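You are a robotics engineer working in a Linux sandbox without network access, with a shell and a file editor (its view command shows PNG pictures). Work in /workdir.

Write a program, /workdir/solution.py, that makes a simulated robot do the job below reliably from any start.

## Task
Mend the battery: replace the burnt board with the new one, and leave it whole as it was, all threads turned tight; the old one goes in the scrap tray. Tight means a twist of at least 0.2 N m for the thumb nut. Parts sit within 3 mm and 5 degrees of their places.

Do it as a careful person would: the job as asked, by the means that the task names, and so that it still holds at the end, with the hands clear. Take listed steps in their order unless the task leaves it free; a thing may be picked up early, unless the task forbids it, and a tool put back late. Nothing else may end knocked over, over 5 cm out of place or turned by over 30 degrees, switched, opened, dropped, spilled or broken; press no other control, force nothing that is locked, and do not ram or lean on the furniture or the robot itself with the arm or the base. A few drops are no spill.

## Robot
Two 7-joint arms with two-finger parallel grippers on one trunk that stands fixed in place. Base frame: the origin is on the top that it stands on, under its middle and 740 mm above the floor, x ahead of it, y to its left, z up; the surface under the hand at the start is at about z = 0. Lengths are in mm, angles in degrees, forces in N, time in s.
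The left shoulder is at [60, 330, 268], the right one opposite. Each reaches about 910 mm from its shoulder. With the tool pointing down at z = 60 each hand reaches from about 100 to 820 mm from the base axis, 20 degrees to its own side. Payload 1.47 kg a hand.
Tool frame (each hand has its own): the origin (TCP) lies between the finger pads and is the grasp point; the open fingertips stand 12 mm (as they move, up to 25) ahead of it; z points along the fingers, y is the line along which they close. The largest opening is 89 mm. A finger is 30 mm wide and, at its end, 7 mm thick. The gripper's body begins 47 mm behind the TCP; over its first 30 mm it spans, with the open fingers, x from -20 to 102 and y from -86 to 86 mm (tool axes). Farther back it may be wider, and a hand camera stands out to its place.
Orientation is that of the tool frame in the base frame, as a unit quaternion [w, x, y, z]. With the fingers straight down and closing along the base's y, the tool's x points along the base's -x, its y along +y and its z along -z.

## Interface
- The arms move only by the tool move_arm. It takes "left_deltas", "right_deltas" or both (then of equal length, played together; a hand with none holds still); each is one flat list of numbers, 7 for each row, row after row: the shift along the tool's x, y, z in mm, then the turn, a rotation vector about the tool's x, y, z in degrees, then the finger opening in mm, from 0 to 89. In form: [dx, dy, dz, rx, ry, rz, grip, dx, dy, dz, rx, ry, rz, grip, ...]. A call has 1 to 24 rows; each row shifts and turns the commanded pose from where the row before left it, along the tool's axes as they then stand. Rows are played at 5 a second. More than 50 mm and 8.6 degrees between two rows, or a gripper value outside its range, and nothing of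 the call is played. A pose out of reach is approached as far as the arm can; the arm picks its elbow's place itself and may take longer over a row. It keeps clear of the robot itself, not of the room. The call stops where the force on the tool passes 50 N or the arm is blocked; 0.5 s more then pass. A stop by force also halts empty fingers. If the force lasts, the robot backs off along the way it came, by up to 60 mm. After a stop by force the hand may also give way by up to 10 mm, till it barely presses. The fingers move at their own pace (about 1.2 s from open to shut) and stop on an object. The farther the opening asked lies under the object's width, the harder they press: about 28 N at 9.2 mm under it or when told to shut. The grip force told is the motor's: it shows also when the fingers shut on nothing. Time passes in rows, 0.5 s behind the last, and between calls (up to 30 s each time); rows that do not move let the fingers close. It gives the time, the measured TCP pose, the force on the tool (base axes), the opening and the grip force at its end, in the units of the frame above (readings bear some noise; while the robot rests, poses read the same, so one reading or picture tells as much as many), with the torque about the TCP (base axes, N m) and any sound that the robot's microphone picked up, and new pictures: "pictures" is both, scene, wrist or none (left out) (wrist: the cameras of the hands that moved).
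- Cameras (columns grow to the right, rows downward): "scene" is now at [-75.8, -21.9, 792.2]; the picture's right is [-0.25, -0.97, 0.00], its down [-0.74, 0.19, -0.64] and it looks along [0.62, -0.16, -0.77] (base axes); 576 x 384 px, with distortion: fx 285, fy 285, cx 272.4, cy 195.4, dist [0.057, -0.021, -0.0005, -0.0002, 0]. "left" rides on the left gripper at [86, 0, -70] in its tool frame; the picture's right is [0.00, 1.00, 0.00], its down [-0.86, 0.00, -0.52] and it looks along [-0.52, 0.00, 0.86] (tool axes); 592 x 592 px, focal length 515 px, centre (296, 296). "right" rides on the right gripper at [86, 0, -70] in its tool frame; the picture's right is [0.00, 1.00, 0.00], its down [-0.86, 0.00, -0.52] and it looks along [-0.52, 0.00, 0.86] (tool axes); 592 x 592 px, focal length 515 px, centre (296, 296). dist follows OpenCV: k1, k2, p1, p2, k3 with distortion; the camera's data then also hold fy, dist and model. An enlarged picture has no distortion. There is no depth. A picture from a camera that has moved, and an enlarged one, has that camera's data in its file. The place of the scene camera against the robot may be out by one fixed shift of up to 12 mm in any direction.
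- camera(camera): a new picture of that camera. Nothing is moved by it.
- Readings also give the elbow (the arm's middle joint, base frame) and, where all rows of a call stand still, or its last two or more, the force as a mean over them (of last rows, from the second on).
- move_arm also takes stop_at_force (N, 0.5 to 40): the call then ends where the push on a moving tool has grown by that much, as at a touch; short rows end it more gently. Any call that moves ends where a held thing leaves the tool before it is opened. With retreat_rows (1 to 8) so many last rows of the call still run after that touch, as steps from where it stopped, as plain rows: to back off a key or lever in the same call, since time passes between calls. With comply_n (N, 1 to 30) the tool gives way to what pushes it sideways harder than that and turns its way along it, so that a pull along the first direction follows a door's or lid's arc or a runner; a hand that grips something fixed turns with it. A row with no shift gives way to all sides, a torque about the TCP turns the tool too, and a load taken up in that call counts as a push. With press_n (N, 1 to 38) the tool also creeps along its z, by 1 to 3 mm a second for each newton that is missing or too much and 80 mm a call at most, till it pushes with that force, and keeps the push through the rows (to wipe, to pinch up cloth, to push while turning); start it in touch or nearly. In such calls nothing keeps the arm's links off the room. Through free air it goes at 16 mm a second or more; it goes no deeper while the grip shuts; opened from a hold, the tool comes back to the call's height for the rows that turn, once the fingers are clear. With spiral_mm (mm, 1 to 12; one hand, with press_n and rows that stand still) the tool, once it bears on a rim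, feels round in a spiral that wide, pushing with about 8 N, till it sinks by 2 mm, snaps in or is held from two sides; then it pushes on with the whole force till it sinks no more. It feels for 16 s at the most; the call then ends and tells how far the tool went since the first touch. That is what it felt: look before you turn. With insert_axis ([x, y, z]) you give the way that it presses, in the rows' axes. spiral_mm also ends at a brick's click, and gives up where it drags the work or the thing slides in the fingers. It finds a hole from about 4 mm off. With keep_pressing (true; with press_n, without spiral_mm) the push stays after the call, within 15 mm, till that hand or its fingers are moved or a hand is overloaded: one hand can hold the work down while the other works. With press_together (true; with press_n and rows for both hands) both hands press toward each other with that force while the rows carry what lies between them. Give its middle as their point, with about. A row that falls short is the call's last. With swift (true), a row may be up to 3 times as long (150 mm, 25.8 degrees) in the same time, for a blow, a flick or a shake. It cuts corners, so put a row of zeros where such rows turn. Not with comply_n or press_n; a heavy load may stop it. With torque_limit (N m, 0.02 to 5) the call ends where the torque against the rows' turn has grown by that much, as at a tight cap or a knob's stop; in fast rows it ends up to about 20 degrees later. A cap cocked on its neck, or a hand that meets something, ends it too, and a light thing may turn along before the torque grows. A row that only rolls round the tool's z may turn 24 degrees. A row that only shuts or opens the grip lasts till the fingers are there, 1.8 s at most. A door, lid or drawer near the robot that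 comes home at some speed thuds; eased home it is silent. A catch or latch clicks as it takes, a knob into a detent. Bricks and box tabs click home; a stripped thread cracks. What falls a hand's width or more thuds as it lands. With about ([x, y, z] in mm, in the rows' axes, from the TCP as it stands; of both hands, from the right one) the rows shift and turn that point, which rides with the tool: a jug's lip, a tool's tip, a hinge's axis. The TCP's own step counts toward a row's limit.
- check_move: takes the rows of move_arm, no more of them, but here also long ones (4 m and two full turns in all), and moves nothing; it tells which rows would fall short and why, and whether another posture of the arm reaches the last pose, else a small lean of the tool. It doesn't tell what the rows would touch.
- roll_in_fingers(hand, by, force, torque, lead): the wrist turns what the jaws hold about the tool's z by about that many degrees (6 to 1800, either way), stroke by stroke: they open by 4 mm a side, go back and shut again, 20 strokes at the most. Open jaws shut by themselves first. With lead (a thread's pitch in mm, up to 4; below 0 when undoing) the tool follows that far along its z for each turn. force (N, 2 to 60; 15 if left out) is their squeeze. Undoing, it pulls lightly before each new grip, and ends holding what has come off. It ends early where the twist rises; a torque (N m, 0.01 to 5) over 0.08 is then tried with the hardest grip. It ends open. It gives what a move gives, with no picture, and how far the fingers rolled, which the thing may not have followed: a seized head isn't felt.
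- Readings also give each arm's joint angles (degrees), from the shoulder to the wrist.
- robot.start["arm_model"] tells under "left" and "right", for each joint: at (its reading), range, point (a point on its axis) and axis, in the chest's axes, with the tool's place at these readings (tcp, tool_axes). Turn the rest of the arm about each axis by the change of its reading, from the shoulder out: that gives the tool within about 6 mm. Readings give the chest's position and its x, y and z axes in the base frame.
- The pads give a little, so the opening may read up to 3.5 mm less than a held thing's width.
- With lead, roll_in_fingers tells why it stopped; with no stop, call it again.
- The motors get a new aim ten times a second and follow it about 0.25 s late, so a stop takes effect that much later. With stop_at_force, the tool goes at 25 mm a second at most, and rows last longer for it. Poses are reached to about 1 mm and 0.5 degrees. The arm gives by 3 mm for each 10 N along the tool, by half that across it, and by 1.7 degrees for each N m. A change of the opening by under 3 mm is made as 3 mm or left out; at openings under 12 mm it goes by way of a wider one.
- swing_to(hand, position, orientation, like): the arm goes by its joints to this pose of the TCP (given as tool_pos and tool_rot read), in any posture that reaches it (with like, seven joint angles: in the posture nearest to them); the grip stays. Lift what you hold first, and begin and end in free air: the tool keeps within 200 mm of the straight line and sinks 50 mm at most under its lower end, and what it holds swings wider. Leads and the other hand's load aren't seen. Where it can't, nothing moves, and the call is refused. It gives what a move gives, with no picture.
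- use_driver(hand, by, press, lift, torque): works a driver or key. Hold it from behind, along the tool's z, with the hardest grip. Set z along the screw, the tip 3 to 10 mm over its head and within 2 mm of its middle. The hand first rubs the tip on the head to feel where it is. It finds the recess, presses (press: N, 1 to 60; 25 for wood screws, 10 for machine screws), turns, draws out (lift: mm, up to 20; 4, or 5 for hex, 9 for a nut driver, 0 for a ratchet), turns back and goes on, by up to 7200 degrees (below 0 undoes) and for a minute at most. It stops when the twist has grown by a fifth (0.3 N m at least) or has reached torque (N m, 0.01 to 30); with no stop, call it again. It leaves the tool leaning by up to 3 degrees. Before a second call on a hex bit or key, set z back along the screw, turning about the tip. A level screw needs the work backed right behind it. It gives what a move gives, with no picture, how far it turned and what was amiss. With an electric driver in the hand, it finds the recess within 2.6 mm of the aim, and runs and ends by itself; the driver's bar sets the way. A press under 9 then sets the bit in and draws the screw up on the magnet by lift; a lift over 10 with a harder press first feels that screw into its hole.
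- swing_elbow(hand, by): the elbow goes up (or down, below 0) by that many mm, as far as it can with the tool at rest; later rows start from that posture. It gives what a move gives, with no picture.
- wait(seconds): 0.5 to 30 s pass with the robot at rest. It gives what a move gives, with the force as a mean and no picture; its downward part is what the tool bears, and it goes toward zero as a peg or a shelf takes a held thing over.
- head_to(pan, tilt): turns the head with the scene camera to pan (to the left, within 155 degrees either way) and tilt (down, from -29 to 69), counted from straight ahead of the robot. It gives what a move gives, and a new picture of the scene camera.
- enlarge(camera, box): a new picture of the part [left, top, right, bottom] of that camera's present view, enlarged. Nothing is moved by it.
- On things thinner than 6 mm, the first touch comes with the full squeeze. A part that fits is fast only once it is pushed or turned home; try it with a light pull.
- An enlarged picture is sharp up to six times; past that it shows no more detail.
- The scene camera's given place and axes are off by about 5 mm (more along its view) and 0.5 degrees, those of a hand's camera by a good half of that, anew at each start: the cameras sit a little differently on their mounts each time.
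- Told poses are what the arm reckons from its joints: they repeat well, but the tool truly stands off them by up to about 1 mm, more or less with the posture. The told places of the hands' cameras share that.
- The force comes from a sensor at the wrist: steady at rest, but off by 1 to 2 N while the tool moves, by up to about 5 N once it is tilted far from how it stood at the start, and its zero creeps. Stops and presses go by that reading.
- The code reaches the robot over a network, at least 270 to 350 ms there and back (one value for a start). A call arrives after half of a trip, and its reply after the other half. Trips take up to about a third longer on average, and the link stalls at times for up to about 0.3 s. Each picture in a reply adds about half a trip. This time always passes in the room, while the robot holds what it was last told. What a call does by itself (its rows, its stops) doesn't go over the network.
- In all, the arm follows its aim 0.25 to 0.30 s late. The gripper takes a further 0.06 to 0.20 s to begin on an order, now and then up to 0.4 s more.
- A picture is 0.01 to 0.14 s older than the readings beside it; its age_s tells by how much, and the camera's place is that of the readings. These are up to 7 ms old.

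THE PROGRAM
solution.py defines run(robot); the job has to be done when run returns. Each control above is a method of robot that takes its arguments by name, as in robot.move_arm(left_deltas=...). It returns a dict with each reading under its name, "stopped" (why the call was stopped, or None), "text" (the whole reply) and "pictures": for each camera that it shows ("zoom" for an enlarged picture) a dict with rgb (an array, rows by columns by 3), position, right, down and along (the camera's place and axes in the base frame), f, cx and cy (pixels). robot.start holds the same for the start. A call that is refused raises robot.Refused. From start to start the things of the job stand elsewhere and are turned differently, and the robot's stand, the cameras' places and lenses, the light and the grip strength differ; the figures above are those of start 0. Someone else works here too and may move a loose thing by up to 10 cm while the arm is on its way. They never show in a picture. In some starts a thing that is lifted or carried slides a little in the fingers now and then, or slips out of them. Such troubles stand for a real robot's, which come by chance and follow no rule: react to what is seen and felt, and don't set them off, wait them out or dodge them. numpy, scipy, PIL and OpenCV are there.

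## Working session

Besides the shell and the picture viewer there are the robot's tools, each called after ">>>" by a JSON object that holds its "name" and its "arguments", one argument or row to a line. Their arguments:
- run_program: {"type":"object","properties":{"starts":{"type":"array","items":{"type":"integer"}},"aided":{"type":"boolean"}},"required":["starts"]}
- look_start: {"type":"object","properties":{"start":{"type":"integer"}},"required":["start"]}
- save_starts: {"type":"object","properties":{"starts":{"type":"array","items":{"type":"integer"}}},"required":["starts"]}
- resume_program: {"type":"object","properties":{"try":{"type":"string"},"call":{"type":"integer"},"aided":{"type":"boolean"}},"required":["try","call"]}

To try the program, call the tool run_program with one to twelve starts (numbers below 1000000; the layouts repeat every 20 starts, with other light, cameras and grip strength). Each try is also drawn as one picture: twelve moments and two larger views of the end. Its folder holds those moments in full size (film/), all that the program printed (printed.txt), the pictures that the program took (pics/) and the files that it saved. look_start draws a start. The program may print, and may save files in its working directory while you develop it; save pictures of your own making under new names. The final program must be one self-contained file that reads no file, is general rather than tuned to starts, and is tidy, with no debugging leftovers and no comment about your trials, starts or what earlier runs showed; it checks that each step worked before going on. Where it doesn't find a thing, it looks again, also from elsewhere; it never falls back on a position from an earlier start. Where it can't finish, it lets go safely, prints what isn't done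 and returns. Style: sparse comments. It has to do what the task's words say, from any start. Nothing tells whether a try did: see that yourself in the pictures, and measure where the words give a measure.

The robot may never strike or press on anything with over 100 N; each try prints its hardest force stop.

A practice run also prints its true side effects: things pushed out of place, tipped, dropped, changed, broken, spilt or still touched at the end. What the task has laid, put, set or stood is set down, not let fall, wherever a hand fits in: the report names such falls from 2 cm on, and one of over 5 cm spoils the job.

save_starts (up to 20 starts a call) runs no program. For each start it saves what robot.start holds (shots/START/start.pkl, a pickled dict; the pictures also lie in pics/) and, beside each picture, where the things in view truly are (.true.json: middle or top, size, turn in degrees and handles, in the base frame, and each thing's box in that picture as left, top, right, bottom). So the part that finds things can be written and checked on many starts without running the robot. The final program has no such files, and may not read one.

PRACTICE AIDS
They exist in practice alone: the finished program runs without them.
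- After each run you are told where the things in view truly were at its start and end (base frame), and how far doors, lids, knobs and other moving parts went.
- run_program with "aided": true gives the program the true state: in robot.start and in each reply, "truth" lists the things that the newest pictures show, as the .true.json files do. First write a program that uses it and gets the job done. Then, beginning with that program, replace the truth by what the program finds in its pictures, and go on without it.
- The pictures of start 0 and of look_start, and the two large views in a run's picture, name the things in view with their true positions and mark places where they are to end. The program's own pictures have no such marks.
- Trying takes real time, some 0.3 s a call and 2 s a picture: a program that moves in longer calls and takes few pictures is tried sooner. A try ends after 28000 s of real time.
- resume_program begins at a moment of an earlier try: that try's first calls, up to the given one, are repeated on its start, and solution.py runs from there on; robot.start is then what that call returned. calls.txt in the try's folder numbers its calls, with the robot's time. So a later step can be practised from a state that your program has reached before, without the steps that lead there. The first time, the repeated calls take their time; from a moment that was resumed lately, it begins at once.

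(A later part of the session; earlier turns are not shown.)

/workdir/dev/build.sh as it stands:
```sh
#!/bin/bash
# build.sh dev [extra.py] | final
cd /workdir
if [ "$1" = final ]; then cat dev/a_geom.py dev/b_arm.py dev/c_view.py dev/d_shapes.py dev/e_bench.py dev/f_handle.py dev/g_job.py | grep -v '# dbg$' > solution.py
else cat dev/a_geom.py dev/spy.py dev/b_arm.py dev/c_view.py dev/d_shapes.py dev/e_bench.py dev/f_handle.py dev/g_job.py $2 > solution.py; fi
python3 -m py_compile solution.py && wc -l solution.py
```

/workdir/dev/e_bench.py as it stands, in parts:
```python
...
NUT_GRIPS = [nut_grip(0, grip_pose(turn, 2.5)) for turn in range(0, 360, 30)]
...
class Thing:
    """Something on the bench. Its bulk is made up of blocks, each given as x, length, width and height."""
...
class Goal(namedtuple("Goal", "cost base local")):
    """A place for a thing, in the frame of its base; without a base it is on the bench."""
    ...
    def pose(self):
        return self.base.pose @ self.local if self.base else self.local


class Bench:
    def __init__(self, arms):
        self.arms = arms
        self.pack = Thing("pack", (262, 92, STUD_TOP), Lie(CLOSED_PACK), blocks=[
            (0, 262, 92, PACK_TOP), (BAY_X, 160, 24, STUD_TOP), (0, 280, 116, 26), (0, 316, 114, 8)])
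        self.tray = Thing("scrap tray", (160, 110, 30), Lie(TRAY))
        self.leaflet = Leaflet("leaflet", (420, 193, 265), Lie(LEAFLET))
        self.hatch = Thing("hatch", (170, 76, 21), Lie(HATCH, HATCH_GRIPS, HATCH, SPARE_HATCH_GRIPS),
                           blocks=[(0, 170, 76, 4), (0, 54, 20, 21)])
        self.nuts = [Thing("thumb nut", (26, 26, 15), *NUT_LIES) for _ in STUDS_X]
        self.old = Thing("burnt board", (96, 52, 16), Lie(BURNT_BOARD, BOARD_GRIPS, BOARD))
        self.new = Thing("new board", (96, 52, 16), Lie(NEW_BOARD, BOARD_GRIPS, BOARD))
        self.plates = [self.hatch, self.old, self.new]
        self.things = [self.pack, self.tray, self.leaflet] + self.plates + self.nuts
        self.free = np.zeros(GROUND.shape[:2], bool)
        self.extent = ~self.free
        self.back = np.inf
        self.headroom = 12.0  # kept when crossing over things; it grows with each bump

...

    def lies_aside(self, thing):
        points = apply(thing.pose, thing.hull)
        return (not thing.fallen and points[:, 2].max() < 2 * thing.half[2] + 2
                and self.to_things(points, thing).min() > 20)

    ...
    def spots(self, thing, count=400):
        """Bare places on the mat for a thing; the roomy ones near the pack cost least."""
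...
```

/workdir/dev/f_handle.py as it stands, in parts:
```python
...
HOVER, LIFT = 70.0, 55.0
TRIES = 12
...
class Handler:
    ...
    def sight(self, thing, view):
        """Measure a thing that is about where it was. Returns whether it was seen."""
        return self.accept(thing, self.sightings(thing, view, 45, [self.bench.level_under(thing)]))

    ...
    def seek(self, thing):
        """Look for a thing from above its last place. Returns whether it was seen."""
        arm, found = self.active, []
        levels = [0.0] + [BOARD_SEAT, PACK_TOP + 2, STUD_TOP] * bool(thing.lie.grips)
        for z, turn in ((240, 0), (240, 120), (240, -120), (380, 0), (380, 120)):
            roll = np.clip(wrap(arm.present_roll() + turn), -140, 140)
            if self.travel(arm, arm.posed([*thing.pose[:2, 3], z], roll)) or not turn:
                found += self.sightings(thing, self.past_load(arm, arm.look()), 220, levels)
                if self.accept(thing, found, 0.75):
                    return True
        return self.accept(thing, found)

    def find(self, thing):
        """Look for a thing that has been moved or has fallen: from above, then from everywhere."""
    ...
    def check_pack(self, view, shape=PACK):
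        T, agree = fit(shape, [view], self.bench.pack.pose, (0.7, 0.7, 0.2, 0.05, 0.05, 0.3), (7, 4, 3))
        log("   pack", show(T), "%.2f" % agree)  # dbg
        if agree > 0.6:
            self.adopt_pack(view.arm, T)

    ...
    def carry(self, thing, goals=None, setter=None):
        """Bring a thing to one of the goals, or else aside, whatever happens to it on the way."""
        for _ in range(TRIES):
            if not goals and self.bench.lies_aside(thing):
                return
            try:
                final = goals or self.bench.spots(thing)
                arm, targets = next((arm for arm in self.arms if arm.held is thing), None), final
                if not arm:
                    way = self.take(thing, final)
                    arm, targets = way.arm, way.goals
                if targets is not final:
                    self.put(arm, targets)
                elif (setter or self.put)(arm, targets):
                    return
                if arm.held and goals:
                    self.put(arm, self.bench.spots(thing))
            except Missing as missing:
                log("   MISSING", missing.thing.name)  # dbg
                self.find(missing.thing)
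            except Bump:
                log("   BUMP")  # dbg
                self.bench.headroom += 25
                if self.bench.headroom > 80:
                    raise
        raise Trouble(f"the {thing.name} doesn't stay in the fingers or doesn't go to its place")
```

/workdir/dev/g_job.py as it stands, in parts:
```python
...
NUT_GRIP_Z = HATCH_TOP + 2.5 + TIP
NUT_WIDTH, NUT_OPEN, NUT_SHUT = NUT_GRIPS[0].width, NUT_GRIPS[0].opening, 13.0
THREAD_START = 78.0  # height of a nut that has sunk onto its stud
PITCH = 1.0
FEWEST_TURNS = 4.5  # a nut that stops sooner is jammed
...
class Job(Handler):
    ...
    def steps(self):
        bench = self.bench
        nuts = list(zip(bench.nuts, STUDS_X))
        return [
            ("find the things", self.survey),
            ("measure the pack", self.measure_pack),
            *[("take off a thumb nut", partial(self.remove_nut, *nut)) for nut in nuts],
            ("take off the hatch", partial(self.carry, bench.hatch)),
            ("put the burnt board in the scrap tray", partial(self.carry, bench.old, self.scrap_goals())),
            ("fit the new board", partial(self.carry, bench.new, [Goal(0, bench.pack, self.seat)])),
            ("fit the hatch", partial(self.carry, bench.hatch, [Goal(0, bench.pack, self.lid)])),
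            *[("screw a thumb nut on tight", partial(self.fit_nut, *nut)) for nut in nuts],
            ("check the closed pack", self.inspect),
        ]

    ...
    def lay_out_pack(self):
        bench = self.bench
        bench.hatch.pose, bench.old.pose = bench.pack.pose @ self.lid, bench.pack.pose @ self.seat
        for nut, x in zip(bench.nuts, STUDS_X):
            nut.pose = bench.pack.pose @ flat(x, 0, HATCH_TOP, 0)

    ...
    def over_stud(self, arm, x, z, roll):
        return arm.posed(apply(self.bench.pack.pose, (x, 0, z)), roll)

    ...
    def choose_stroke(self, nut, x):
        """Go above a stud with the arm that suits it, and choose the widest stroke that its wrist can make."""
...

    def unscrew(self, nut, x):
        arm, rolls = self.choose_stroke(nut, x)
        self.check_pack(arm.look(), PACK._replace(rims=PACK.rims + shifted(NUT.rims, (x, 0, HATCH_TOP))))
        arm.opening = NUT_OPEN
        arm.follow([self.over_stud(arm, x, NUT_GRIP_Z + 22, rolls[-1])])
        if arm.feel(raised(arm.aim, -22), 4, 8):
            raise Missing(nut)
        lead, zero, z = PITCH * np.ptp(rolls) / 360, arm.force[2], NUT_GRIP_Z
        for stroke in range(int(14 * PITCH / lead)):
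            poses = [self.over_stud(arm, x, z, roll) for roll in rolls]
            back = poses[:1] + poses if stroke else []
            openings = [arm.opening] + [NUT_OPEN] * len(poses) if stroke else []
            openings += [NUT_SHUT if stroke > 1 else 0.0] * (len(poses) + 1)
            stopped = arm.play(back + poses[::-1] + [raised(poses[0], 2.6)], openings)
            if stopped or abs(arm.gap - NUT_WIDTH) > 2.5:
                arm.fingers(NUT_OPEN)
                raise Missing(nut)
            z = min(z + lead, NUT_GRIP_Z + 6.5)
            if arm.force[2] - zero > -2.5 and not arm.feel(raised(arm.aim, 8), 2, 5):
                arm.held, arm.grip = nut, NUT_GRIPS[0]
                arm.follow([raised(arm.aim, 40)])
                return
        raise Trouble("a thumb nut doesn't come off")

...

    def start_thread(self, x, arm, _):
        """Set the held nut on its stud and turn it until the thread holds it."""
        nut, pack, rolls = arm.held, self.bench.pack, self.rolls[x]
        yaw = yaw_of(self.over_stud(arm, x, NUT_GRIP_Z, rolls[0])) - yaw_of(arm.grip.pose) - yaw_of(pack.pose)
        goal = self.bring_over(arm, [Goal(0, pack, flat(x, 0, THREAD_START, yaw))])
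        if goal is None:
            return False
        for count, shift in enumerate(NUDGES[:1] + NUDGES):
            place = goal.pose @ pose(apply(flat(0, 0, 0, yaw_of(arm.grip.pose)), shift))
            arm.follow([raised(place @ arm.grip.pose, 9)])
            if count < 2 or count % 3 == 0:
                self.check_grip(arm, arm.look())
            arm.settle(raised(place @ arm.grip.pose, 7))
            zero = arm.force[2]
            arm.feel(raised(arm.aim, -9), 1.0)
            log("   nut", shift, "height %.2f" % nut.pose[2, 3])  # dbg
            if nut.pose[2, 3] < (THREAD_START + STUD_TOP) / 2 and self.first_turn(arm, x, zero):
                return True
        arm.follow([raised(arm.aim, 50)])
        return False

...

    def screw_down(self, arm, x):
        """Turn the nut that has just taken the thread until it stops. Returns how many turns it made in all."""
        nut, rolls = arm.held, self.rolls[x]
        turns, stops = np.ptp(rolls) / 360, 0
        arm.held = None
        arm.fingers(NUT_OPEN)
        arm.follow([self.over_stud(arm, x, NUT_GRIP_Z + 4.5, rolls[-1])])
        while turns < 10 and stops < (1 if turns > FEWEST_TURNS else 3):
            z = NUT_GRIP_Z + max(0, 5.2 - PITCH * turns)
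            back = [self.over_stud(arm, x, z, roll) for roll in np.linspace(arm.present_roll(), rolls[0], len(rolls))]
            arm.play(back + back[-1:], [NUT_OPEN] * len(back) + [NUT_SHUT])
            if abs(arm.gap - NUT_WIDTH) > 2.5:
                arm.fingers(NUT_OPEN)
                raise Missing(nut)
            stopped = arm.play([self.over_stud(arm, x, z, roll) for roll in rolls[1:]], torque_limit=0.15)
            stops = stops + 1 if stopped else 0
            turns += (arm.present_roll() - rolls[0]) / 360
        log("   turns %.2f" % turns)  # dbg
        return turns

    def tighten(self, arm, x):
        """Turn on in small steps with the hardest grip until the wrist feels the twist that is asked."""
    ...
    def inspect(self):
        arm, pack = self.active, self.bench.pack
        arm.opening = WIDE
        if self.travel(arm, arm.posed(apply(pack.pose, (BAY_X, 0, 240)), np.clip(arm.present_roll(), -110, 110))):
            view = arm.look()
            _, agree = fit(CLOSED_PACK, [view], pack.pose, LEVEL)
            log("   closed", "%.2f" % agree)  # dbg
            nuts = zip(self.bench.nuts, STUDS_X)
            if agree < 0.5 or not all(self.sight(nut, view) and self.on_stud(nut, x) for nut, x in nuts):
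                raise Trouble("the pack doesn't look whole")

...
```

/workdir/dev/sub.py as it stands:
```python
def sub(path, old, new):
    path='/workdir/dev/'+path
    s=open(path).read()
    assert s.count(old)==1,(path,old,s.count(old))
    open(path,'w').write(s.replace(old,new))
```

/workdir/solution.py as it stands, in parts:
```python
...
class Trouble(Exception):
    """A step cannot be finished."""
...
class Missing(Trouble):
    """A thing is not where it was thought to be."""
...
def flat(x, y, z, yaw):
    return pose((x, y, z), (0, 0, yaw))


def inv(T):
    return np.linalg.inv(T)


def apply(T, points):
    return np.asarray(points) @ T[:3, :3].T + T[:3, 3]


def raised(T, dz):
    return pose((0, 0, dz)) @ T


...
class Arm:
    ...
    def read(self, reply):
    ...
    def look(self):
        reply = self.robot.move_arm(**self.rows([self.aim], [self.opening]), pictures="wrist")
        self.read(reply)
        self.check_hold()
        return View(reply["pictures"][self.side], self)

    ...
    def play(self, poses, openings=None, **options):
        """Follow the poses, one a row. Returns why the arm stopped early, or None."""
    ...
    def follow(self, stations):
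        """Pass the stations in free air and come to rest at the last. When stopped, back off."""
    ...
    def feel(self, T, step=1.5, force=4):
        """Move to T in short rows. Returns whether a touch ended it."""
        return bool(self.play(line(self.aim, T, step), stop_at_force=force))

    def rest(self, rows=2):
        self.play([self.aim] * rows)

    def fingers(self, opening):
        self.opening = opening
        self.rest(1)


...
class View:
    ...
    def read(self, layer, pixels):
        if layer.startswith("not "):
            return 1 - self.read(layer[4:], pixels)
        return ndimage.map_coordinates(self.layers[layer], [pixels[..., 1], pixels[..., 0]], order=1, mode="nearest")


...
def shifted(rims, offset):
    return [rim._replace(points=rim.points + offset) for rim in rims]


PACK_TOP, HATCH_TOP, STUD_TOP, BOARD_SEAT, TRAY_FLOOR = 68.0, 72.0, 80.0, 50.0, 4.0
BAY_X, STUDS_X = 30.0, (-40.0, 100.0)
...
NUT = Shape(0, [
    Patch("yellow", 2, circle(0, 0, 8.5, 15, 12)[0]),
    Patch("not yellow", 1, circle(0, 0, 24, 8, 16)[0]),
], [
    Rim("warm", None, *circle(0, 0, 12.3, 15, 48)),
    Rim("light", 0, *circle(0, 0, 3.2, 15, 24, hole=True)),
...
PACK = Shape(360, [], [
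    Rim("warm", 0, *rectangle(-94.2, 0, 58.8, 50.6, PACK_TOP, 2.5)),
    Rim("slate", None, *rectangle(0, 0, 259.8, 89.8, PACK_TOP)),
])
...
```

```bash
cd /workdir; awk '/^#322 /{p=1} /^#392 /{p=0} p' runs/026_start107/log.txt | grep -v "check R ok\|check L ok" | sed -E 's/ q\[[^]]*\]//' | cut -c1-210 | head -150
```

```text
#322 move_ R  t711 n24 g13.2 p[308.3,-235.6,164.7] yaw30.1 tilt0.1 F[-0.2,0.2,-0.9] Mz-0.03 gap25.2/27 
      T (thumbn,[308,-235,138],45,0)
#323 move_ R  t716 n19 g13.2 p[260.1,-191.5,174.8] yaw154.5 tilt0.2 F[-0.1,0.1,-0.8] Mz-0.02 gap25.2/28 
      T (thumbn,[260,-192,148],169,0)
#324 move_ R {'pictures': 'wrist'} t717 n1 g13.2 p[260.1,-191.5,174.8] yaw154.5 tilt0.2 F[0.0,0.1,-0.8] Mz-0.02 gap25.2/28 
      T (thumbn,[261,-192,148],169,0)
   in hand thumb nut [-0.22  0.39 -6.45] [-0.04 -0.24  0.  ] 0.97 1 (260.2 -192.0 141.3|-85.5 0.1)
   pack (260.5 -91.4 -0.0|-90.0 0.0) 1.00
#325 move_ R  t718 n3 g13.2 p[259.8,-190.8,120.9] yaw154.3 tilt0.2 F[0.1,0.3,-0.9] Mz-0.02 gap25.2/27 
      T (thumbn,[260,-191,94],169,0)
#326 move_ R {'pictures': 'wrist'} t720 n1 g13.2 p[259.9,-190.7,120.7] yaw154.5 tilt0.2 F[0.1,0.2,-0.9] Mz-0.02 gap25.2/28 
   in hand thumb nut [-0.07  0.28 -0.19] [ 0.11  0.12 -0.  ] 1.00 1 (259.9 -191.5 87.1|-85.5 0.1)
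#327 move_ R  t721 n2 g13.2 p[259.7,-190.9,118.5] yaw154.3 tilt0.2 F[0.1,0.2,-0.7] Mz-0.02 gap25.2/28 
      T (thumbn,[260,-191,92],169,0)
#328 move_ R  t722 n2 g13.2 p[261.2,-190.4,118.4] yaw154.9 tilt0.4 F[-0.1,0.2,-0.7] Mz-0.02 gap25.2/28 
      T (thumbn,[262,-190,92],170,1)
#329 move_ R  t724 n2 g13.2 p[259.9,-191.0,119.2] yaw154.3 tilt0.3 F[0.2,0.4,-0.8] Mz-0.02 gap25.2/28 
      T (thumbn,[260,-191,93],169,0)
#330 move_ R  t725 n2 g13.2 p[261.2,-190.2,118.6] yaw154.3 tilt0.2 F[0.2,0.4,-0.7] Mz-0.03 gap25.2/28 
      T (thumbn,[261,-190,92],169,0)
#331 move_ R {'stop_at_force': 4} t727 n9 g13.2 p[259.9,-190.1,113.0] yaw154.3 tilt0.2 F[-0.1,-0.1,-0.1] Mz-0.02 gap25.2/28 stopped in row 7 (right hand): TOUCH
      T (newboa,[261,-120,58],-90,0) (scooter,[261,-90,44],-90,0) (thumbn,[261,-190,85],169,0) (thumbn,[261,-50,79],-159,0)
   nut [0. 0. 0.] height 79.35
#332 move_ R  t728 n2 g13.2 p[260.3,-190.8,120.8] yaw154.3 tilt0.3 F[0.0,0.1,-0.8] Mz-0.03 gap25.2/28 
      T (newboa,[260,-121,58],-91,0) (scooter,[260,-90,44],-90,0) (service,[260,-120,79],-90,0) (thumbn,[260,-50,79],-160,0) (thumbn,[261,-191,92],169,0)
#333 move_ R {'pictures': 'wrist'} t730 n1 g13.2 p[260.4,-190.7,120.8] yaw154.3 tilt0.3 F[0.0,0.3,-0.8] Mz-0.03 gap25.2/27 
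   in hand thumb nut [-0.14 -0.13 -1.77] [-0.15 -0.   -0.  ] 0.99 1 (260.7 -191.5 85.4|-85.7 0.1)
#334 move_ R  t731 n2 g13.2 p[260.4,-190.7,120.8] yaw154.3 tilt0.3 F[-0.1,0.2,-0.8] Mz-0.03 gap25.2/28 
#335 move_ R {'stop_at_force': 4} t733 n9 g13.2 p[260.1,-190.8,114.8] yaw154.3 tilt0.4 F[-0.4,0.2,0.0] Mz-0.02 gap25.2/28 stopped in row 7 (right hand): TOUCH
      T (thumbn,[260,-190,85],169,0)
   nut [0. 0. 0.] height 79.39
#336 move_ R  t734 n2 g13.2 p[259.2,-189.9,123.4] yaw154.3 tilt0.2 F[-0.1,0.3,-0.3] Mz-0.02 gap12.8/0 stopped in row 2 (right hand): the held thing left the tool; the commanded pose is now the measured one
      T (newboa,[259,-121,58],-90,0) (scooter,[259,-90,44],-90,0) (thumbn,[259,-190,85],169,0)
   MISSING thumb nut
#337 move_ R  t736 n2 g13.2 p[259.0,-190.0,163.1] yaw154.3 tilt0.2 F[-0.1,0.0,-0.3] Mz-0.02 gap12.8/0 
#339 move_ R  t738 n3 g89.0 p[259.5,-190.7,240.2] yaw154.3 tilt0.4 F[0.2,0.3,-0.1] Mz-0.02 gap88.4/0 
#340 move_ R {'pictures': 'wrist'} t739 n1 g89.0 p[259.2,-190.6,239.7] yaw154.3 tilt0.3 F[-0.1,0.3,-0.3] Mz-0.01 gap88.8/0 
   sight thumb nut 0 (260.4 -192.7 70.0|0.0 0.0) (262.3 -192.6 70.1|0.0 0.0) 0.86 1.00
   sight thumb nut 0 (260.4 -192.7 70.0|0.0 0.0) (259.1 -191.6 78.1|-0.1 2.1) 0.92 1.00
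   sight thumb nut 1 (260.4 -192.7 70.0|0.0 0.0) (262.1 -192.5 70.0|0.1 0.0) 0.48 1.00
   sight thumb nut 1 (260.4 -192.7 70.0|0.0 0.0) (259.6 -191.7 83.7|0.3 9.0) 0.96 1.00
   sight thumb nut 2 (264.4 -193.7 70.0|163.1 0.0) (264.6 -193.5 70.0|159.9 0.0) 0.31 0.83
   sight thumb nut 2 (264.4 -193.7 70.0|163.1 0.0) (260.7 -192.0 71.9|159.9 9.3) 0.39 0.75
   sight thumb nut 0 (257.7 -191.7 80.0|0.0 0.0) (258.6 -190.8 80.0|0.0 0.0) 0.98 1.00
   sight thumb nut 0 (257.7 -191.7 80.0|0.0 0.0) (257.2 -190.8 81.9|-0.0 3.6) 0.98 1.00
   sight thumb nut 1 (257.7 -191.7 80.0|0.0 0.0) (258.8 -190.8 80.1|0.0 0.0) 0.58 1.00
   sight thumb nut 1 (257.7 -191.7 80.0|0.0 0.0) (258.1 -190.8 86.9|0.2 7.3) 0.98 1.00
   sight thumb nut 2 (260.7 -191.7 80.0|163.1 0.0) (260.6 -191.4 80.0|160.3 0.0) 0.30 0.82
   sight thumb nut 2 (260.7 -191.7 80.0|163.1 0.0) (259.2 -190.8 75.0|159.3 10.8) 0.39 0.68
   seen thumb nut 0.98 (258.6 -190.8 80.0|0.0 0.0) 0
   way thumb nut right 0.4 grip 90/0 (260.4 -191.4 78.0|-90.0 0.0) rolls -55 35 stretch 187 187 z 166
#342 move_ R  t743 n10 g60.0 p[258.3,-191.3,176.6] yaw89.8 tilt0.1 F[0.2,0.0,-0.1] Mz-0.02 gap60.1/0 
#343 move_ R {'pictures': 'wrist'} t744 n1 g60.0 p[258.4,-191.2,176.7] yaw90.0 tilt0.2 F[0.0,0.0,-0.2] Mz-0.01 gap60.1/0 
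   sight thumb nut 0 (258.6 -190.3 80.0|0.0 0.0) (259.3 -190.0 79.9|-0.0 0.0) 0.94 1.00
   sight thumb nut 0 (258.6 -190.3 80.0|0.0 0.0) (259.3 -188.8 81.3|-0.0 2.0) 1.00 1.00
   sight thumb nut 1 (258.6 -190.3 80.0|0.0 0.0) (259.3 -190.0 80.0|-0.0 0.0) 0.48 1.00
   sight thumb nut 1 (258.6 -190.3 80.0|0.0 0.0) (259.5 -188.3 87.6|0.0 7.7) 0.85 1.00
   sight thumb nut 2 (255.6 -180.3 80.0|-16.2 0.0) (252.6 -186.2 80.0|-10.6 0.0) 0.19 0.73
   sight thumb nut 2 (255.6 -180.3 80.0|-16.2 0.0) (253.2 -185.3 78.5|-19.4 2.3) 0.19 0.64
   seen thumb nut 0.94 (259.3 -190.0 79.9|-0.0 0.0) 0
#344 move_ R  t746 n2 g36.0 p[258.8,-190.7,142.8] yaw90.0 tilt0.3 F[0.0,0.3,0.0] Mz-0.01 gap35.9/0 
#345 move_ R  t747 n2 g36.0 p[259.1,-189.8,142.8] yaw90.0 tilt0.2 F[-0.1,0.6,0.0] Mz-0.01 gap35.9/0 
#346 move_ R {'stop_at_force': 8} t750 n9 g36.0 p[259.3,-189.8,107.3] yaw90.0 tilt0.4 F[0.0,0.3,-0.3] Mz-0.02 gap35.9/0 
#347 move_ R  t751 n1 g13.2 p[259.1,-189.8,107.3] yaw90.0 tilt0.4 F[-0.7,0.2,-0.1] Mz-0.01 gap25.6/28 
      T (scooter,[260,-90,44],-90,0) (thumbn,[260,-190,85],169,0)
#348 move_ R {'stop_at_force': 12} t753 n5 g13.2 p[259.1,-189.9,107.4] yaw90.0 tilt0.4 F[0.6,1.0,-0.2] Mz-0.02 gap25.2/28 stopped in row 3 (right hand): TOUCH
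      T (scooter,[259,-90,44],-90,0) (thumbn,[259,-190,85],168,0) (thumbn,[259,-50,79],-160,0)
#349 move_ R {'stop_at_force': 4} t754 n1 g13.2 p[259.1,-189.9,107.4] yaw90.1 tilt0.4 F[0.2,0.2,-0.1] Mz-0.02 gap25.2/28 stopped in row 1 (right hand): TOUCH
#350 move_ R  t756 n1 g36.0 p[259.0,-189.9,107.4] yaw90.0 tilt0.4 F[-0.3,0.4,-0.1] Mz-0.03 gap35.7/0 
#351 move_ R  t758 n3 g36.0 p[259.7,-189.7,177.7] yaw90.0 tilt0.4 F[0.0,0.3,-0.2] Mz-0.03 gap35.7/0 
   MISSING thumb nut
#352 move_ R  t759 n2 g36.0 p[259.2,-189.9,217.2] yaw90.0 tilt0.4 F[-0.1,0.1,-0.3] Mz-0.02 gap35.7/0 
#354 move_ R  t761 n2 g89.0 p[259.4,-190.5,240.3] yaw90.0 tilt0.2 F[0.1,0.4,-0.5] Mz-0.02 gap88.8/0 
#355 move_ R {'pictures': 'wrist'} t762 n1 g89.0 p[259.3,-190.4,240.3] yaw90.0 tilt0.2 F[0.0,0.4,-0.5] Mz-0.02 gap88.8/0 
   sight thumb nut 0 (257.3 -221.5 0.0|0.0 0.0) (257.3 -221.5 0.0|0.0 0.0) 0.00 1.00
   sight thumb nut 0 (257.3 -221.5 0.0|0.0 0.0) (257.3 -221.5 0.0|0.0 0.0) 0.00 1.00
   sight thumb nut 1 (257.3 -221.5 0.0|0.0 0.0) (257.3 -221.5 0.0|0.0 0.0) 0.00 1.00
   sight thumb nut 1 (257.3 -221.5 0.0|0.0 0.0) (257.3 -221.5 0.0|0.0 0.0) 0.00 1.00
   sight thumb nut 2 (249.3 -212.5 0.0|-16.2 0.0) (249.3 -212.5 0.0|-16.2 0.0) 0.00 0.72
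   sight thumb nut 2 (249.3 -212.5 0.0|-16.2 0.0) (249.3 -212.5 0.0|-16.2 0.0) 0.00 0.72
   sight thumb nut 0 (258.3 -194.5 70.0|0.0 0.0) (259.4 -194.6 70.1|0.0 0.0) 0.88 1.00
   sight thumb nut 0 (258.3 -194.5 70.0|0.0 0.0) (259.6 -192.5 76.4|0.0 2.0) 1.00 1.00
   sight thumb nut 1 (258.3 -194.5 70.0|0.0 0.0) (259.4 -194.4 70.0|0.1 0.0) 0.48 1.00
   sight thumb nut 1 (258.3 -194.5 70.0|0.0 0.0) (259.6 -192.6 82.4|-0.0 10.1) 1.00 1.00
   sight thumb nut 2 (266.3 -188.5 70.0|167.5 0.0) (264.8 -195.8 70.0|162.5 0.0) 0.28 0.70
   sight thumb nut 2 (266.3 -188.5 70.0|167.5 0.0) (263.4 -195.8 67.9|164.3 5.1) 0.28 0.67
   sight thumb nut 0 (259.3 -190.8 80.0|0.0 0.0) (259.5 -190.6 80.0|-0.0 0.0) 1.00 1.00
   sight thumb nut 0 (259.3 -190.8 80.0|0.0 0.0) (259.7 -190.6 79.8|-0.0 0.6) 1.00 1.00
   sight thumb nut 1 (259.3 -190.8 80.0|0.0 0.0) (259.5 -190.6 80.1|-0.1 0.0) 0.58 1.00
   sight thumb nut 1 (259.3 -190.8 80.0|0.0 0.0) (259.6 -190.8 85.6|-0.0 8.2) 1.00 1.00
   sight thumb nut 2 (265.3 -184.8 80.0|176.3 0.0) (265.1 -190.8 80.0|168.6 0.0) 0.22 0.71
   sight thumb nut 2 (265.3 -184.8 80.0|176.3 0.0) (264.7 -190.6 79.6|168.8 1.8) 0.22 0.69
   seen thumb nut 1.00 (259.5 -190.6 80.0|-0.0 0.0) 0
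   way thumb nut right 0.3 grip -90/0 (260.4 -191.4 78.0|120.0 0.0) rolls 125 5 stretch 188 187 z 165
#357 move_ R  t769 n24 g60.0 p[259.2,-189.9,177.4] yaw-89.8 tilt0.1 F[-0.1,0.1,-0.2] Mz-0.02 gap60.1/0 
#358 move_ R  t770 n1 g60.0 p[259.2,-189.9,177.4] yaw-89.8 tilt0.1 F[-0.1,0.1,-0.2] Mz-0.02 gap60.1/0 
#359 move_ R {'pictures': 'wrist'} t771 n1 g60.0 p[259.2,-189.9,177.4] yaw-89.8 tilt0.1 F[0.0,0.1,-0.2] Mz-0.02 gap60.1/0 
   sight thumb nut 0 (259.5 -193.1 80.0|0.0 0.0) (259.5 -192.7 79.9|0.5 0.0) 1.00 1.00
   sight thumb nut 0 (259.5 -193.1 80.0|0.0 0.0) (259.5 -194.0 81.0|0.0 2.9) 1.00 1.00
   sight thumb nut 1 (259.5 -193.1 80.0|0.0 0.0) (259.5 -192.7 80.0|0.0 0.0) 0.50 1.00
   sight thumb nut 1 (259.5 -193.1 80.0|0.0 0.0) (259.5 -194.1 86.8|-0.0 7.1) 0.84 1.00
   sight thumb nut 2 (253.5 -203.1 80.0|8.8 0.0) (252.0 -197.0 80.0|14.2 0.0) 0.15 0.65
   sight thumb nut 2 (253.5 -203.1 80.0|8.8 0.0) (252.5 -196.6 78.7|12.6 1.2) 0.20 0.61
   seen thumb nut 1.00 (259.5 -192.7 79.9|0.5 0.0) 0
#360 move_ R  t773 n2 g36.0 p[258.6,-192.4,143.8] yaw-89.8 tilt0.1 F[0.1,0.0,-0.1] Mz-0.02 gap35.9/0 
#361 move_ R  t774 n2 g36.0 p[259.8,-192.5,142.8] yaw-89.8 tilt0.1 F[-0.1,0.0,-0.1] Mz-0.02 gap35.9/0 
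#362 move_ R {'stop_at_force': 8} t777 n9 g36.0 p[260.0,-192.6,106.3] yaw-89.8 tilt0.1 F[0.0,0.1,-0.1] Mz-0.02 gap35.9/0 
#363 move_ R  t779 n1 g13.2 p[259.5,-192.6,107.0] yaw-90.3 tilt0.3 F[-2.7,0.3,0.3] Mz-0.01 gap25.2/28 
      T (thumbn,[260,-50,79],-160,0)
#364 move_ R {'stop_at_force': 12} t780 n5 g13.2 p[259.9,-192.2,107.7] yaw-90.3 tilt0.0 F[1.2,0.3,0.7] Mz-0.02 gap25.2/28 stopped in row 3 (right hand): TOUCH
      T (newboa,[260,-121,58],-89,0) (scooter,[260,-90,44],-90,0) (thumbn,[260,-190,86],166,0) (thumbn,[260,-50,79],-159,0)
#365 move_ R {'stop_at_force': 4} t782 n2 g13.2 p[260.0,-192.3,107.7] yaw-90.3 tilt0.1 F[0.8,0.6,0.4] Mz-0.02 gap25.2/28 stopped in row 2 (right hand): TOUCH
      T (thumbn,[260,-191,85],166,0)
#366 move_ R  t783 n1 g36.0 p[259.9,-192.3,107.6] yaw-90.3 tilt0.1 F[0.1,0.2,-0.4] Mz-0.02 gap35.7/0 
      T (thumbn,[260,-190,85],165,0)
#367 move_ R  t784 n3 g36.0 p[259.9,-192.7,178.0] yaw-90.3 tilt0.1 F[0.0,0.2,0.0] Mz-0.03 gap35.7/0 
   MISSING thumb nut
#368 move_ R  t786 n2 g36.0 p[260.1,-192.2,217.4] yaw-90.3 tilt0.2 F[0.2,0.2,0.0] Mz-0.03 gap35.7/0 
#369 swing R {'by': 300} t788 n0 g p[259.9,-192.3,218.1] yaw-90.2 tilt0.1 F[0.0,-0.1,0.2] Mz-0.02 gap35.7/0 right hand out of reach, approached as far as the arm can: row 1
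#371 move_ R  t790 n2 g89.0 p[259.4,-191.8,240.1] yaw-89.8 tilt0.1 F[0.3,0.3,-0.2] Mz-0.03 gap88.8/0 
#372 move_ R {'pictures': 'wrist'} t791 n1 g89.0 p[259.4,-191.8,240.0] yaw-89.8 tilt0.1 F[0.1,0.3,-0.2] Mz-0.03 gap88.8/0 
   sight thumb nut 0 (260.0 -182.0 50.0|0.0 0.0) (260.4 -179.6 50.1|-0.4 0.0) 0.50 1.00
   sight thumb nut 0 (260.0 -182.0 50.0|0.0 0.0) (260.1 -185.8 67.1|0.0 6.1) 0.92 1.00
   sight thumb nut 1 (260.0 -182.0 50.0|0.0 0.0) (260.5 -181.0 50.0|0.0 0.0) 1.00 1.00
   sight thumb nut 1 (260.0 -182.0 50.0|0.0 0.0) (260.2 -182.4 56.3|0.1 3.7) 0.48 1.00
   sight thumb nut 2 (251.0 -186.0 50.0|-25.0 0.0) (254.0 -179.9 50.0|-25.9 0.0) 0.28 0.66
   sight thumb nut 2 (251.0 -186.0 50.0|-25.0 0.0) (255.6 -181.1 49.2|-30.2 5.4) 0.35 0.74
   sight thumb nut 0 (259.0 -189.7 70.0|0.0 0.0) (260.1 -188.5 70.1|-0.0 0.0) 0.94 1.00
   sight thumb nut 0 (259.0 -189.7 70.0|0.0 0.0) (259.9 -190.9 76.1|0.0 0.8) 0.96 1.00
   sight thumb nut 1 (259.0 -189.7 70.0|0.0 0.0) (260.1 -188.7 70.0|-0.0 0.0) 0.48 1.00
   sight thumb nut 1 (259.0 -189.7 70.0|0.0 0.0) (260.1 -189.8 80.2|-0.1 9.9) 0.90 1.00
   sight thumb nut 2 (252.0 -192.7 70.0|-25.0 0.0) (255.9 -187.1 70.0|-32.1 0.0) 0.30 0.72
   sight thumb nut 2 (252.0 -192.7 70.0|-25.0 0.0) (256.5 -187.9 70.5|-32.7 2.6) 0.31 0.72
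   sight thumb nut 0 (259.0 -193.3 80.0|0.0 0.0) (260.0 -192.6 80.0|-0.0 0.0) 1.00 1.00
   sight thumb nut 0 (259.0 -193.3 80.0|0.0 0.0) (259.8 -192.7 79.3|-0.0 1.7) 1.00 1.00
   sight thumb nut 1 (259.0 -193.3 80.0|0.0 0.0) (260.0 -192.4 80.1|-0.0 0.0) 0.64 1.00
   sight thumb nut 1 (259.0 -193.3 80.0|0.0 0.0) (260.1 -191.6 83.7|-0.1 8.0) 1.00 1.00
   sight thumb nut 2 (253.0 -196.3 80.0|-25.0 0.0) (255.7 -191.3 80.0|-28.3 0.0) 0.20 0.74
   sight thumb nut 2 (253.0 -196.3 80.0|-25.0 0.0) (256.0 -191.1 77.8|-29.4 3.8) 0.26 0.73
   seen thumb nut 1.00 (260.5 -181.0 50.0|0.0 0.0) 1
   way thumb nut right 10.3 grip 120/57 (360.0 180.0 0.0|-0.0 0.0) rolls -121 54 stretch 249 580 z 210
#374 move_ R  t800 n24 g60.0 p[286.3,-226.9,172.5] yaw58.7 tilt43.7 F[0.5,0.3,0.2] Mz0.04 gap60.1/0 
#375 move_ R  t803 n10 g60.0 p[294.1,-240.1,115.9] yaw120.2 tilt57.2 F[0.3,0.3,0.2] Mz0.03 gap60.1/0 
#376 move_ R {'pictures': 'wrist'} t804 n1 g60.0 p[294.2,-240.2,116.0] yaw120.1 tilt57.2 F[0.3,0.3,0.2] Mz0.03 gap60.1/0 
   sight thumb nut 0 (249.5 -179.0 50.0|0.0 0.0) (248.9 -176.2 50.0|0.0 0.0) 0.30 1.00
   sight thumb nut 0 (249.5 -179.0 50.0|0.0 0.0) (258.3 -188.8 74.6|-0.0 2.7) 0.96 1.00
   sight thumb nut 1 (249.5 -179.0 50.0|0.0 0.0) (251.2 -177.9 50.0|-0.0 0.0) 0.34 1.00
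   sight thumb nut 1 (249.5 -179.0 50.0|0.0 0.0) (256.5 -185.5 74.5|1.2 15.3) 0.79 1.00
   sight thumb nut 2 (256.5 -174.0 50.0|-113.2 0.0) (251.7 -174.3 50.0|-90.9 0.0) 0.28 0.72
   sight thumb nut 2 (256.5 -174.0 50.0|-113.2 0.0) (253.9 -176.1 50.3|-89.4 7.4) 0.37 0.57
```

```bash
cd /workdir; grep -h "^   nut \[" runs/02[1-6]*/log.txt | awk '{print $NF}' | sort -n | tr '\n' ' '; cd dev; python3 - <<'E'
from sub import sub
sub('e_bench.py','''        self.old = Thing("burnt''','''        self.studs = dict(zip(self.nuts, STUDS_X))
        self.old = Thing("burnt''')
sub('e_bench.py','''    def lies_aside(self, thing):''','''    def levels(self, thing):
        """Heights at which a thing may have come to rest."""
        return [0.0] + [BOARD_SEAT] * (thing in self.plates) + [PACK_TOP + 2, STUD_TOP] * bool(thing.lie.grips)

    def on_stud(self, thing):
        x, y, _ = apply(inv(self.pack.pose), thing.pose[:3, 3])
        return not thing.fallen and np.hypot(x - self.studs.get(thing, np.inf), y) < 4

    def lies_aside(self, thing):''')
sub('f_handle.py','''        arm, found = self.active, []
        levels = [0.0] + [BOARD_SEAT, PACK_TOP + 2, STUD_TOP] * bool(thing.lie.grips)
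''','''        arm, found, levels = self.active, [], self.bench.levels(thing)
''')
sub('f_handle.py','''        """Bring a thing to one of the goals, or else aside, whatever happens to it on the way."""
        for _ in range(TRIES):
            if not goals and self.bench.lies_aside(thing):
                return
            try:
                final = goals or self.bench.spots(thing)
                arm, targets = next((arm for arm in self.arms if arm.held is thing), None), final
''','''        """Bring a thing to one of the goals, or else aside, whatever happens to it on the way.

        A nut that lands on its stud is left there, as the thread may hold it.
        """
        for _ in range(TRIES):
            arm = next((arm for arm in self.arms if arm.held is thing), None)
            if not arm and (self.bench.on_stud(thing) or not goals and self.bench.lies_aside(thing)):
                return
            try:
                targets = final = goals or self.bench.spots(thing)
''')
s=open('g_job.py').read()
a=s.index('    def unscrew(self, nut, x):'); b=s.index('    def start_thread(')
s=s[:a]+'''    def straddle(self, arm, nut, x, z):
        """From above, bring the open fingers down round a nut on its stud."""
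        arm.opening = NUT_OPEN
        arm.follow([self.over_stud(arm, x, z + 22, self.rolls[x][-1])])
        if arm.feel(raised(arm.aim, -22), 4, 8):
            raise Missing(nut)

    def unscrew(self, nut, x):
        arm, rolls = self.choose_stroke(nut, x)
        self.check_pack(arm.look(), PACK._replace(rims=PACK.rims + shifted(NUT.rims, (x, 0, nut.pose[2, 3]))))
        self.straddle(arm, nut, x, NUT_GRIP_Z)
        lead, zero, z = PITCH * np.ptp(rolls) / 360, arm.force[2], NUT_GRIP_Z
        for stroke in range(int(14 * PITCH / lead)):
            poses = [self.over_stud(arm, x, z, roll) for roll in rolls]
            back = poses[:1] + poses if stroke else []
            openings = [arm.opening] + [NUT_OPEN] * len(poses) if stroke else []
            openings += [NUT_SHUT if stroke > 1 else 0.0] * (len(poses) + 1)
            stopped = arm.play(back + poses[::-1] + [raised(poses[0], 2.6)], openings)
            if stopped or abs(arm.gap - NUT_WIDTH) > 2.5:
                arm.fingers(NUT_OPEN)
                raise Missing(nut)
            z = min(z + lead, NUT_GRIP_Z + 6.5)
            if arm.force[2] - zero > -2.5 and not arm.feel(raised(arm.aim, 8), 2, 5):
                arm.held, arm.grip = nut, NUT_GRIPS[0]
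                arm.follow([raised(arm.aim, 40)])
                return
        raise Trouble("a thumb nut doesn't come off")

    def remove_nut(self, nut, x):
        for _ in range(5):
            try:
                self.unscrew(nut, x)
            except Missing:
                self.find(nut)
            self.carry(nut)
            if not self.bench.on_stud(nut):
                return
        raise Trouble("a thumb nut can't be taken off")

    def fit_nut(self, nut, x):
        goals = [Goal(0, self.bench.pack, flat(x, 0, THREAD_START, yaw)) for yaw in range(0, 360, 30)]
        for _ in range(5):
            self.carry(nut, goals, partial(self.start_thread, x))
            arm = nut.fitters[0]
            try:
                seated = self.screw_down(arm, nut, x)
                if seated:
                    self.tighten(arm, x)
                arm.fingers(NUT_OPEN)
                arm.follow([raised(arm.aim, HOVER)])
                nut.pose = self.bench.pack.pose @ flat(x, 0, HATCH_TOP if seated else THREAD_START, 0)
                if seated:
                    return
                self.unscrew(nut, x)
            except Missing:
                self.find(nut)
        raise Trouble("a thumb nut doesn't go down its thread")

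'''+s[b:]
open('g_job.py','w').write(s)
sub('g_job.py','''            if nut.pose[2, 3] < (THREAD_START + STUD_TOP) / 2 and self.first_turn''','''            if nut.pose[2, 3] < STUD_TOP - 0.4 and self.first_turn''')
sub('g_job.py','''    def screw_down(self, arm, x):
        """Turn the nut that has just taken the thread until it stops. Returns how many turns it made in all."""
        nut, rolls = arm.held, self.rolls[x]
        turns, stops = np.ptp(rolls) / 360, 0
        arm.held = None
        arm.fingers(NUT_OPEN)
        arm.follow([self.over_stud(arm, x, NUT_GRIP_Z + 4.5, rolls[-1])])
        while''','''    def screw_down(self, arm, nut, x):
        """Turn a nut from the start of its thread until it stops. Returns whether it went all the way."""
        turns = stops = 0
        if arm.held:
            arm.held, turns = None, np.ptp(self.rolls[x]) / 360
            arm.fingers(NUT_OPEN)
            arm.follow([self.over_stud(arm, x, NUT_GRIP_Z + 4.5, self.rolls[x][-1])])
        else:
            self.choose_stroke(nut, x)
            self.straddle(arm, nut, x, NUT_GRIP_Z + 5)
        rolls = self.rolls[x]
        while''')
sub('g_job.py','''        return turns
''','''        return stops > 0 and turns > FEWEST_TURNS
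''')
sub('g_job.py','''            nuts = zip(self.bench.nuts, STUDS_X)
            if agree < 0.5 or not all(self.sight(nut, view) and self.on_stud(nut, x) for nut, x in nuts):''','''            if agree < 0.5 or not all(self.sight(nut, view) and self.bench.on_stud(nut) for nut in self.bench.nuts):''')
sub('g_job.py','''        nuts = list(zip(bench.nuts, STUDS_X))
''','''        nuts = bench.studs.items()
''')
sub('g_job.py','''        for nut, x in zip(bench.nuts, STUDS_X):''','''        for nut, x in bench.studs.items():''')
E
cd ..; dev/build.sh dev; grep -n "on_stud" solution.py
```

```text
77.44 77.48 77.50 77.56 77.59 77.64 77.74 77.77 77.77 77.82 77.83 77.87 77.94 77.96 77.98 77.99 78.02 78.02 78.07 78.11 78.11 78.14 78.16 78.18 78.19 78.19 78.21 78.21 78.22 78.23 78.26 78.28 78.30 78.30 78.32 78.32 78.33 78.35 78.37 78.37 78.38 78.42 78.43 78.45 78.46 78.47 78.62 78.67 78.75 78.79 78.98 79.35 79.39 79.83 79.84 79.88 79.93 79.94 80.13 80.14 80.14 80.16 80.18 80.23 80.24 80.29 80.29 80.32 80.37 80.39 80.47 80.88 1643 solution.py
855:    def on_stud(self, thing):
1314:            if not arm and (self.bench.on_stud(thing) or not goals and self.bench.lies_aside(thing)):
1504:            if not self.bench.on_stud(nut):
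1610:            if agree < 0.5 or not all(self.sight(nut, view) and self.bench.on_stud(nut) for nut in self.bench.nuts):
```

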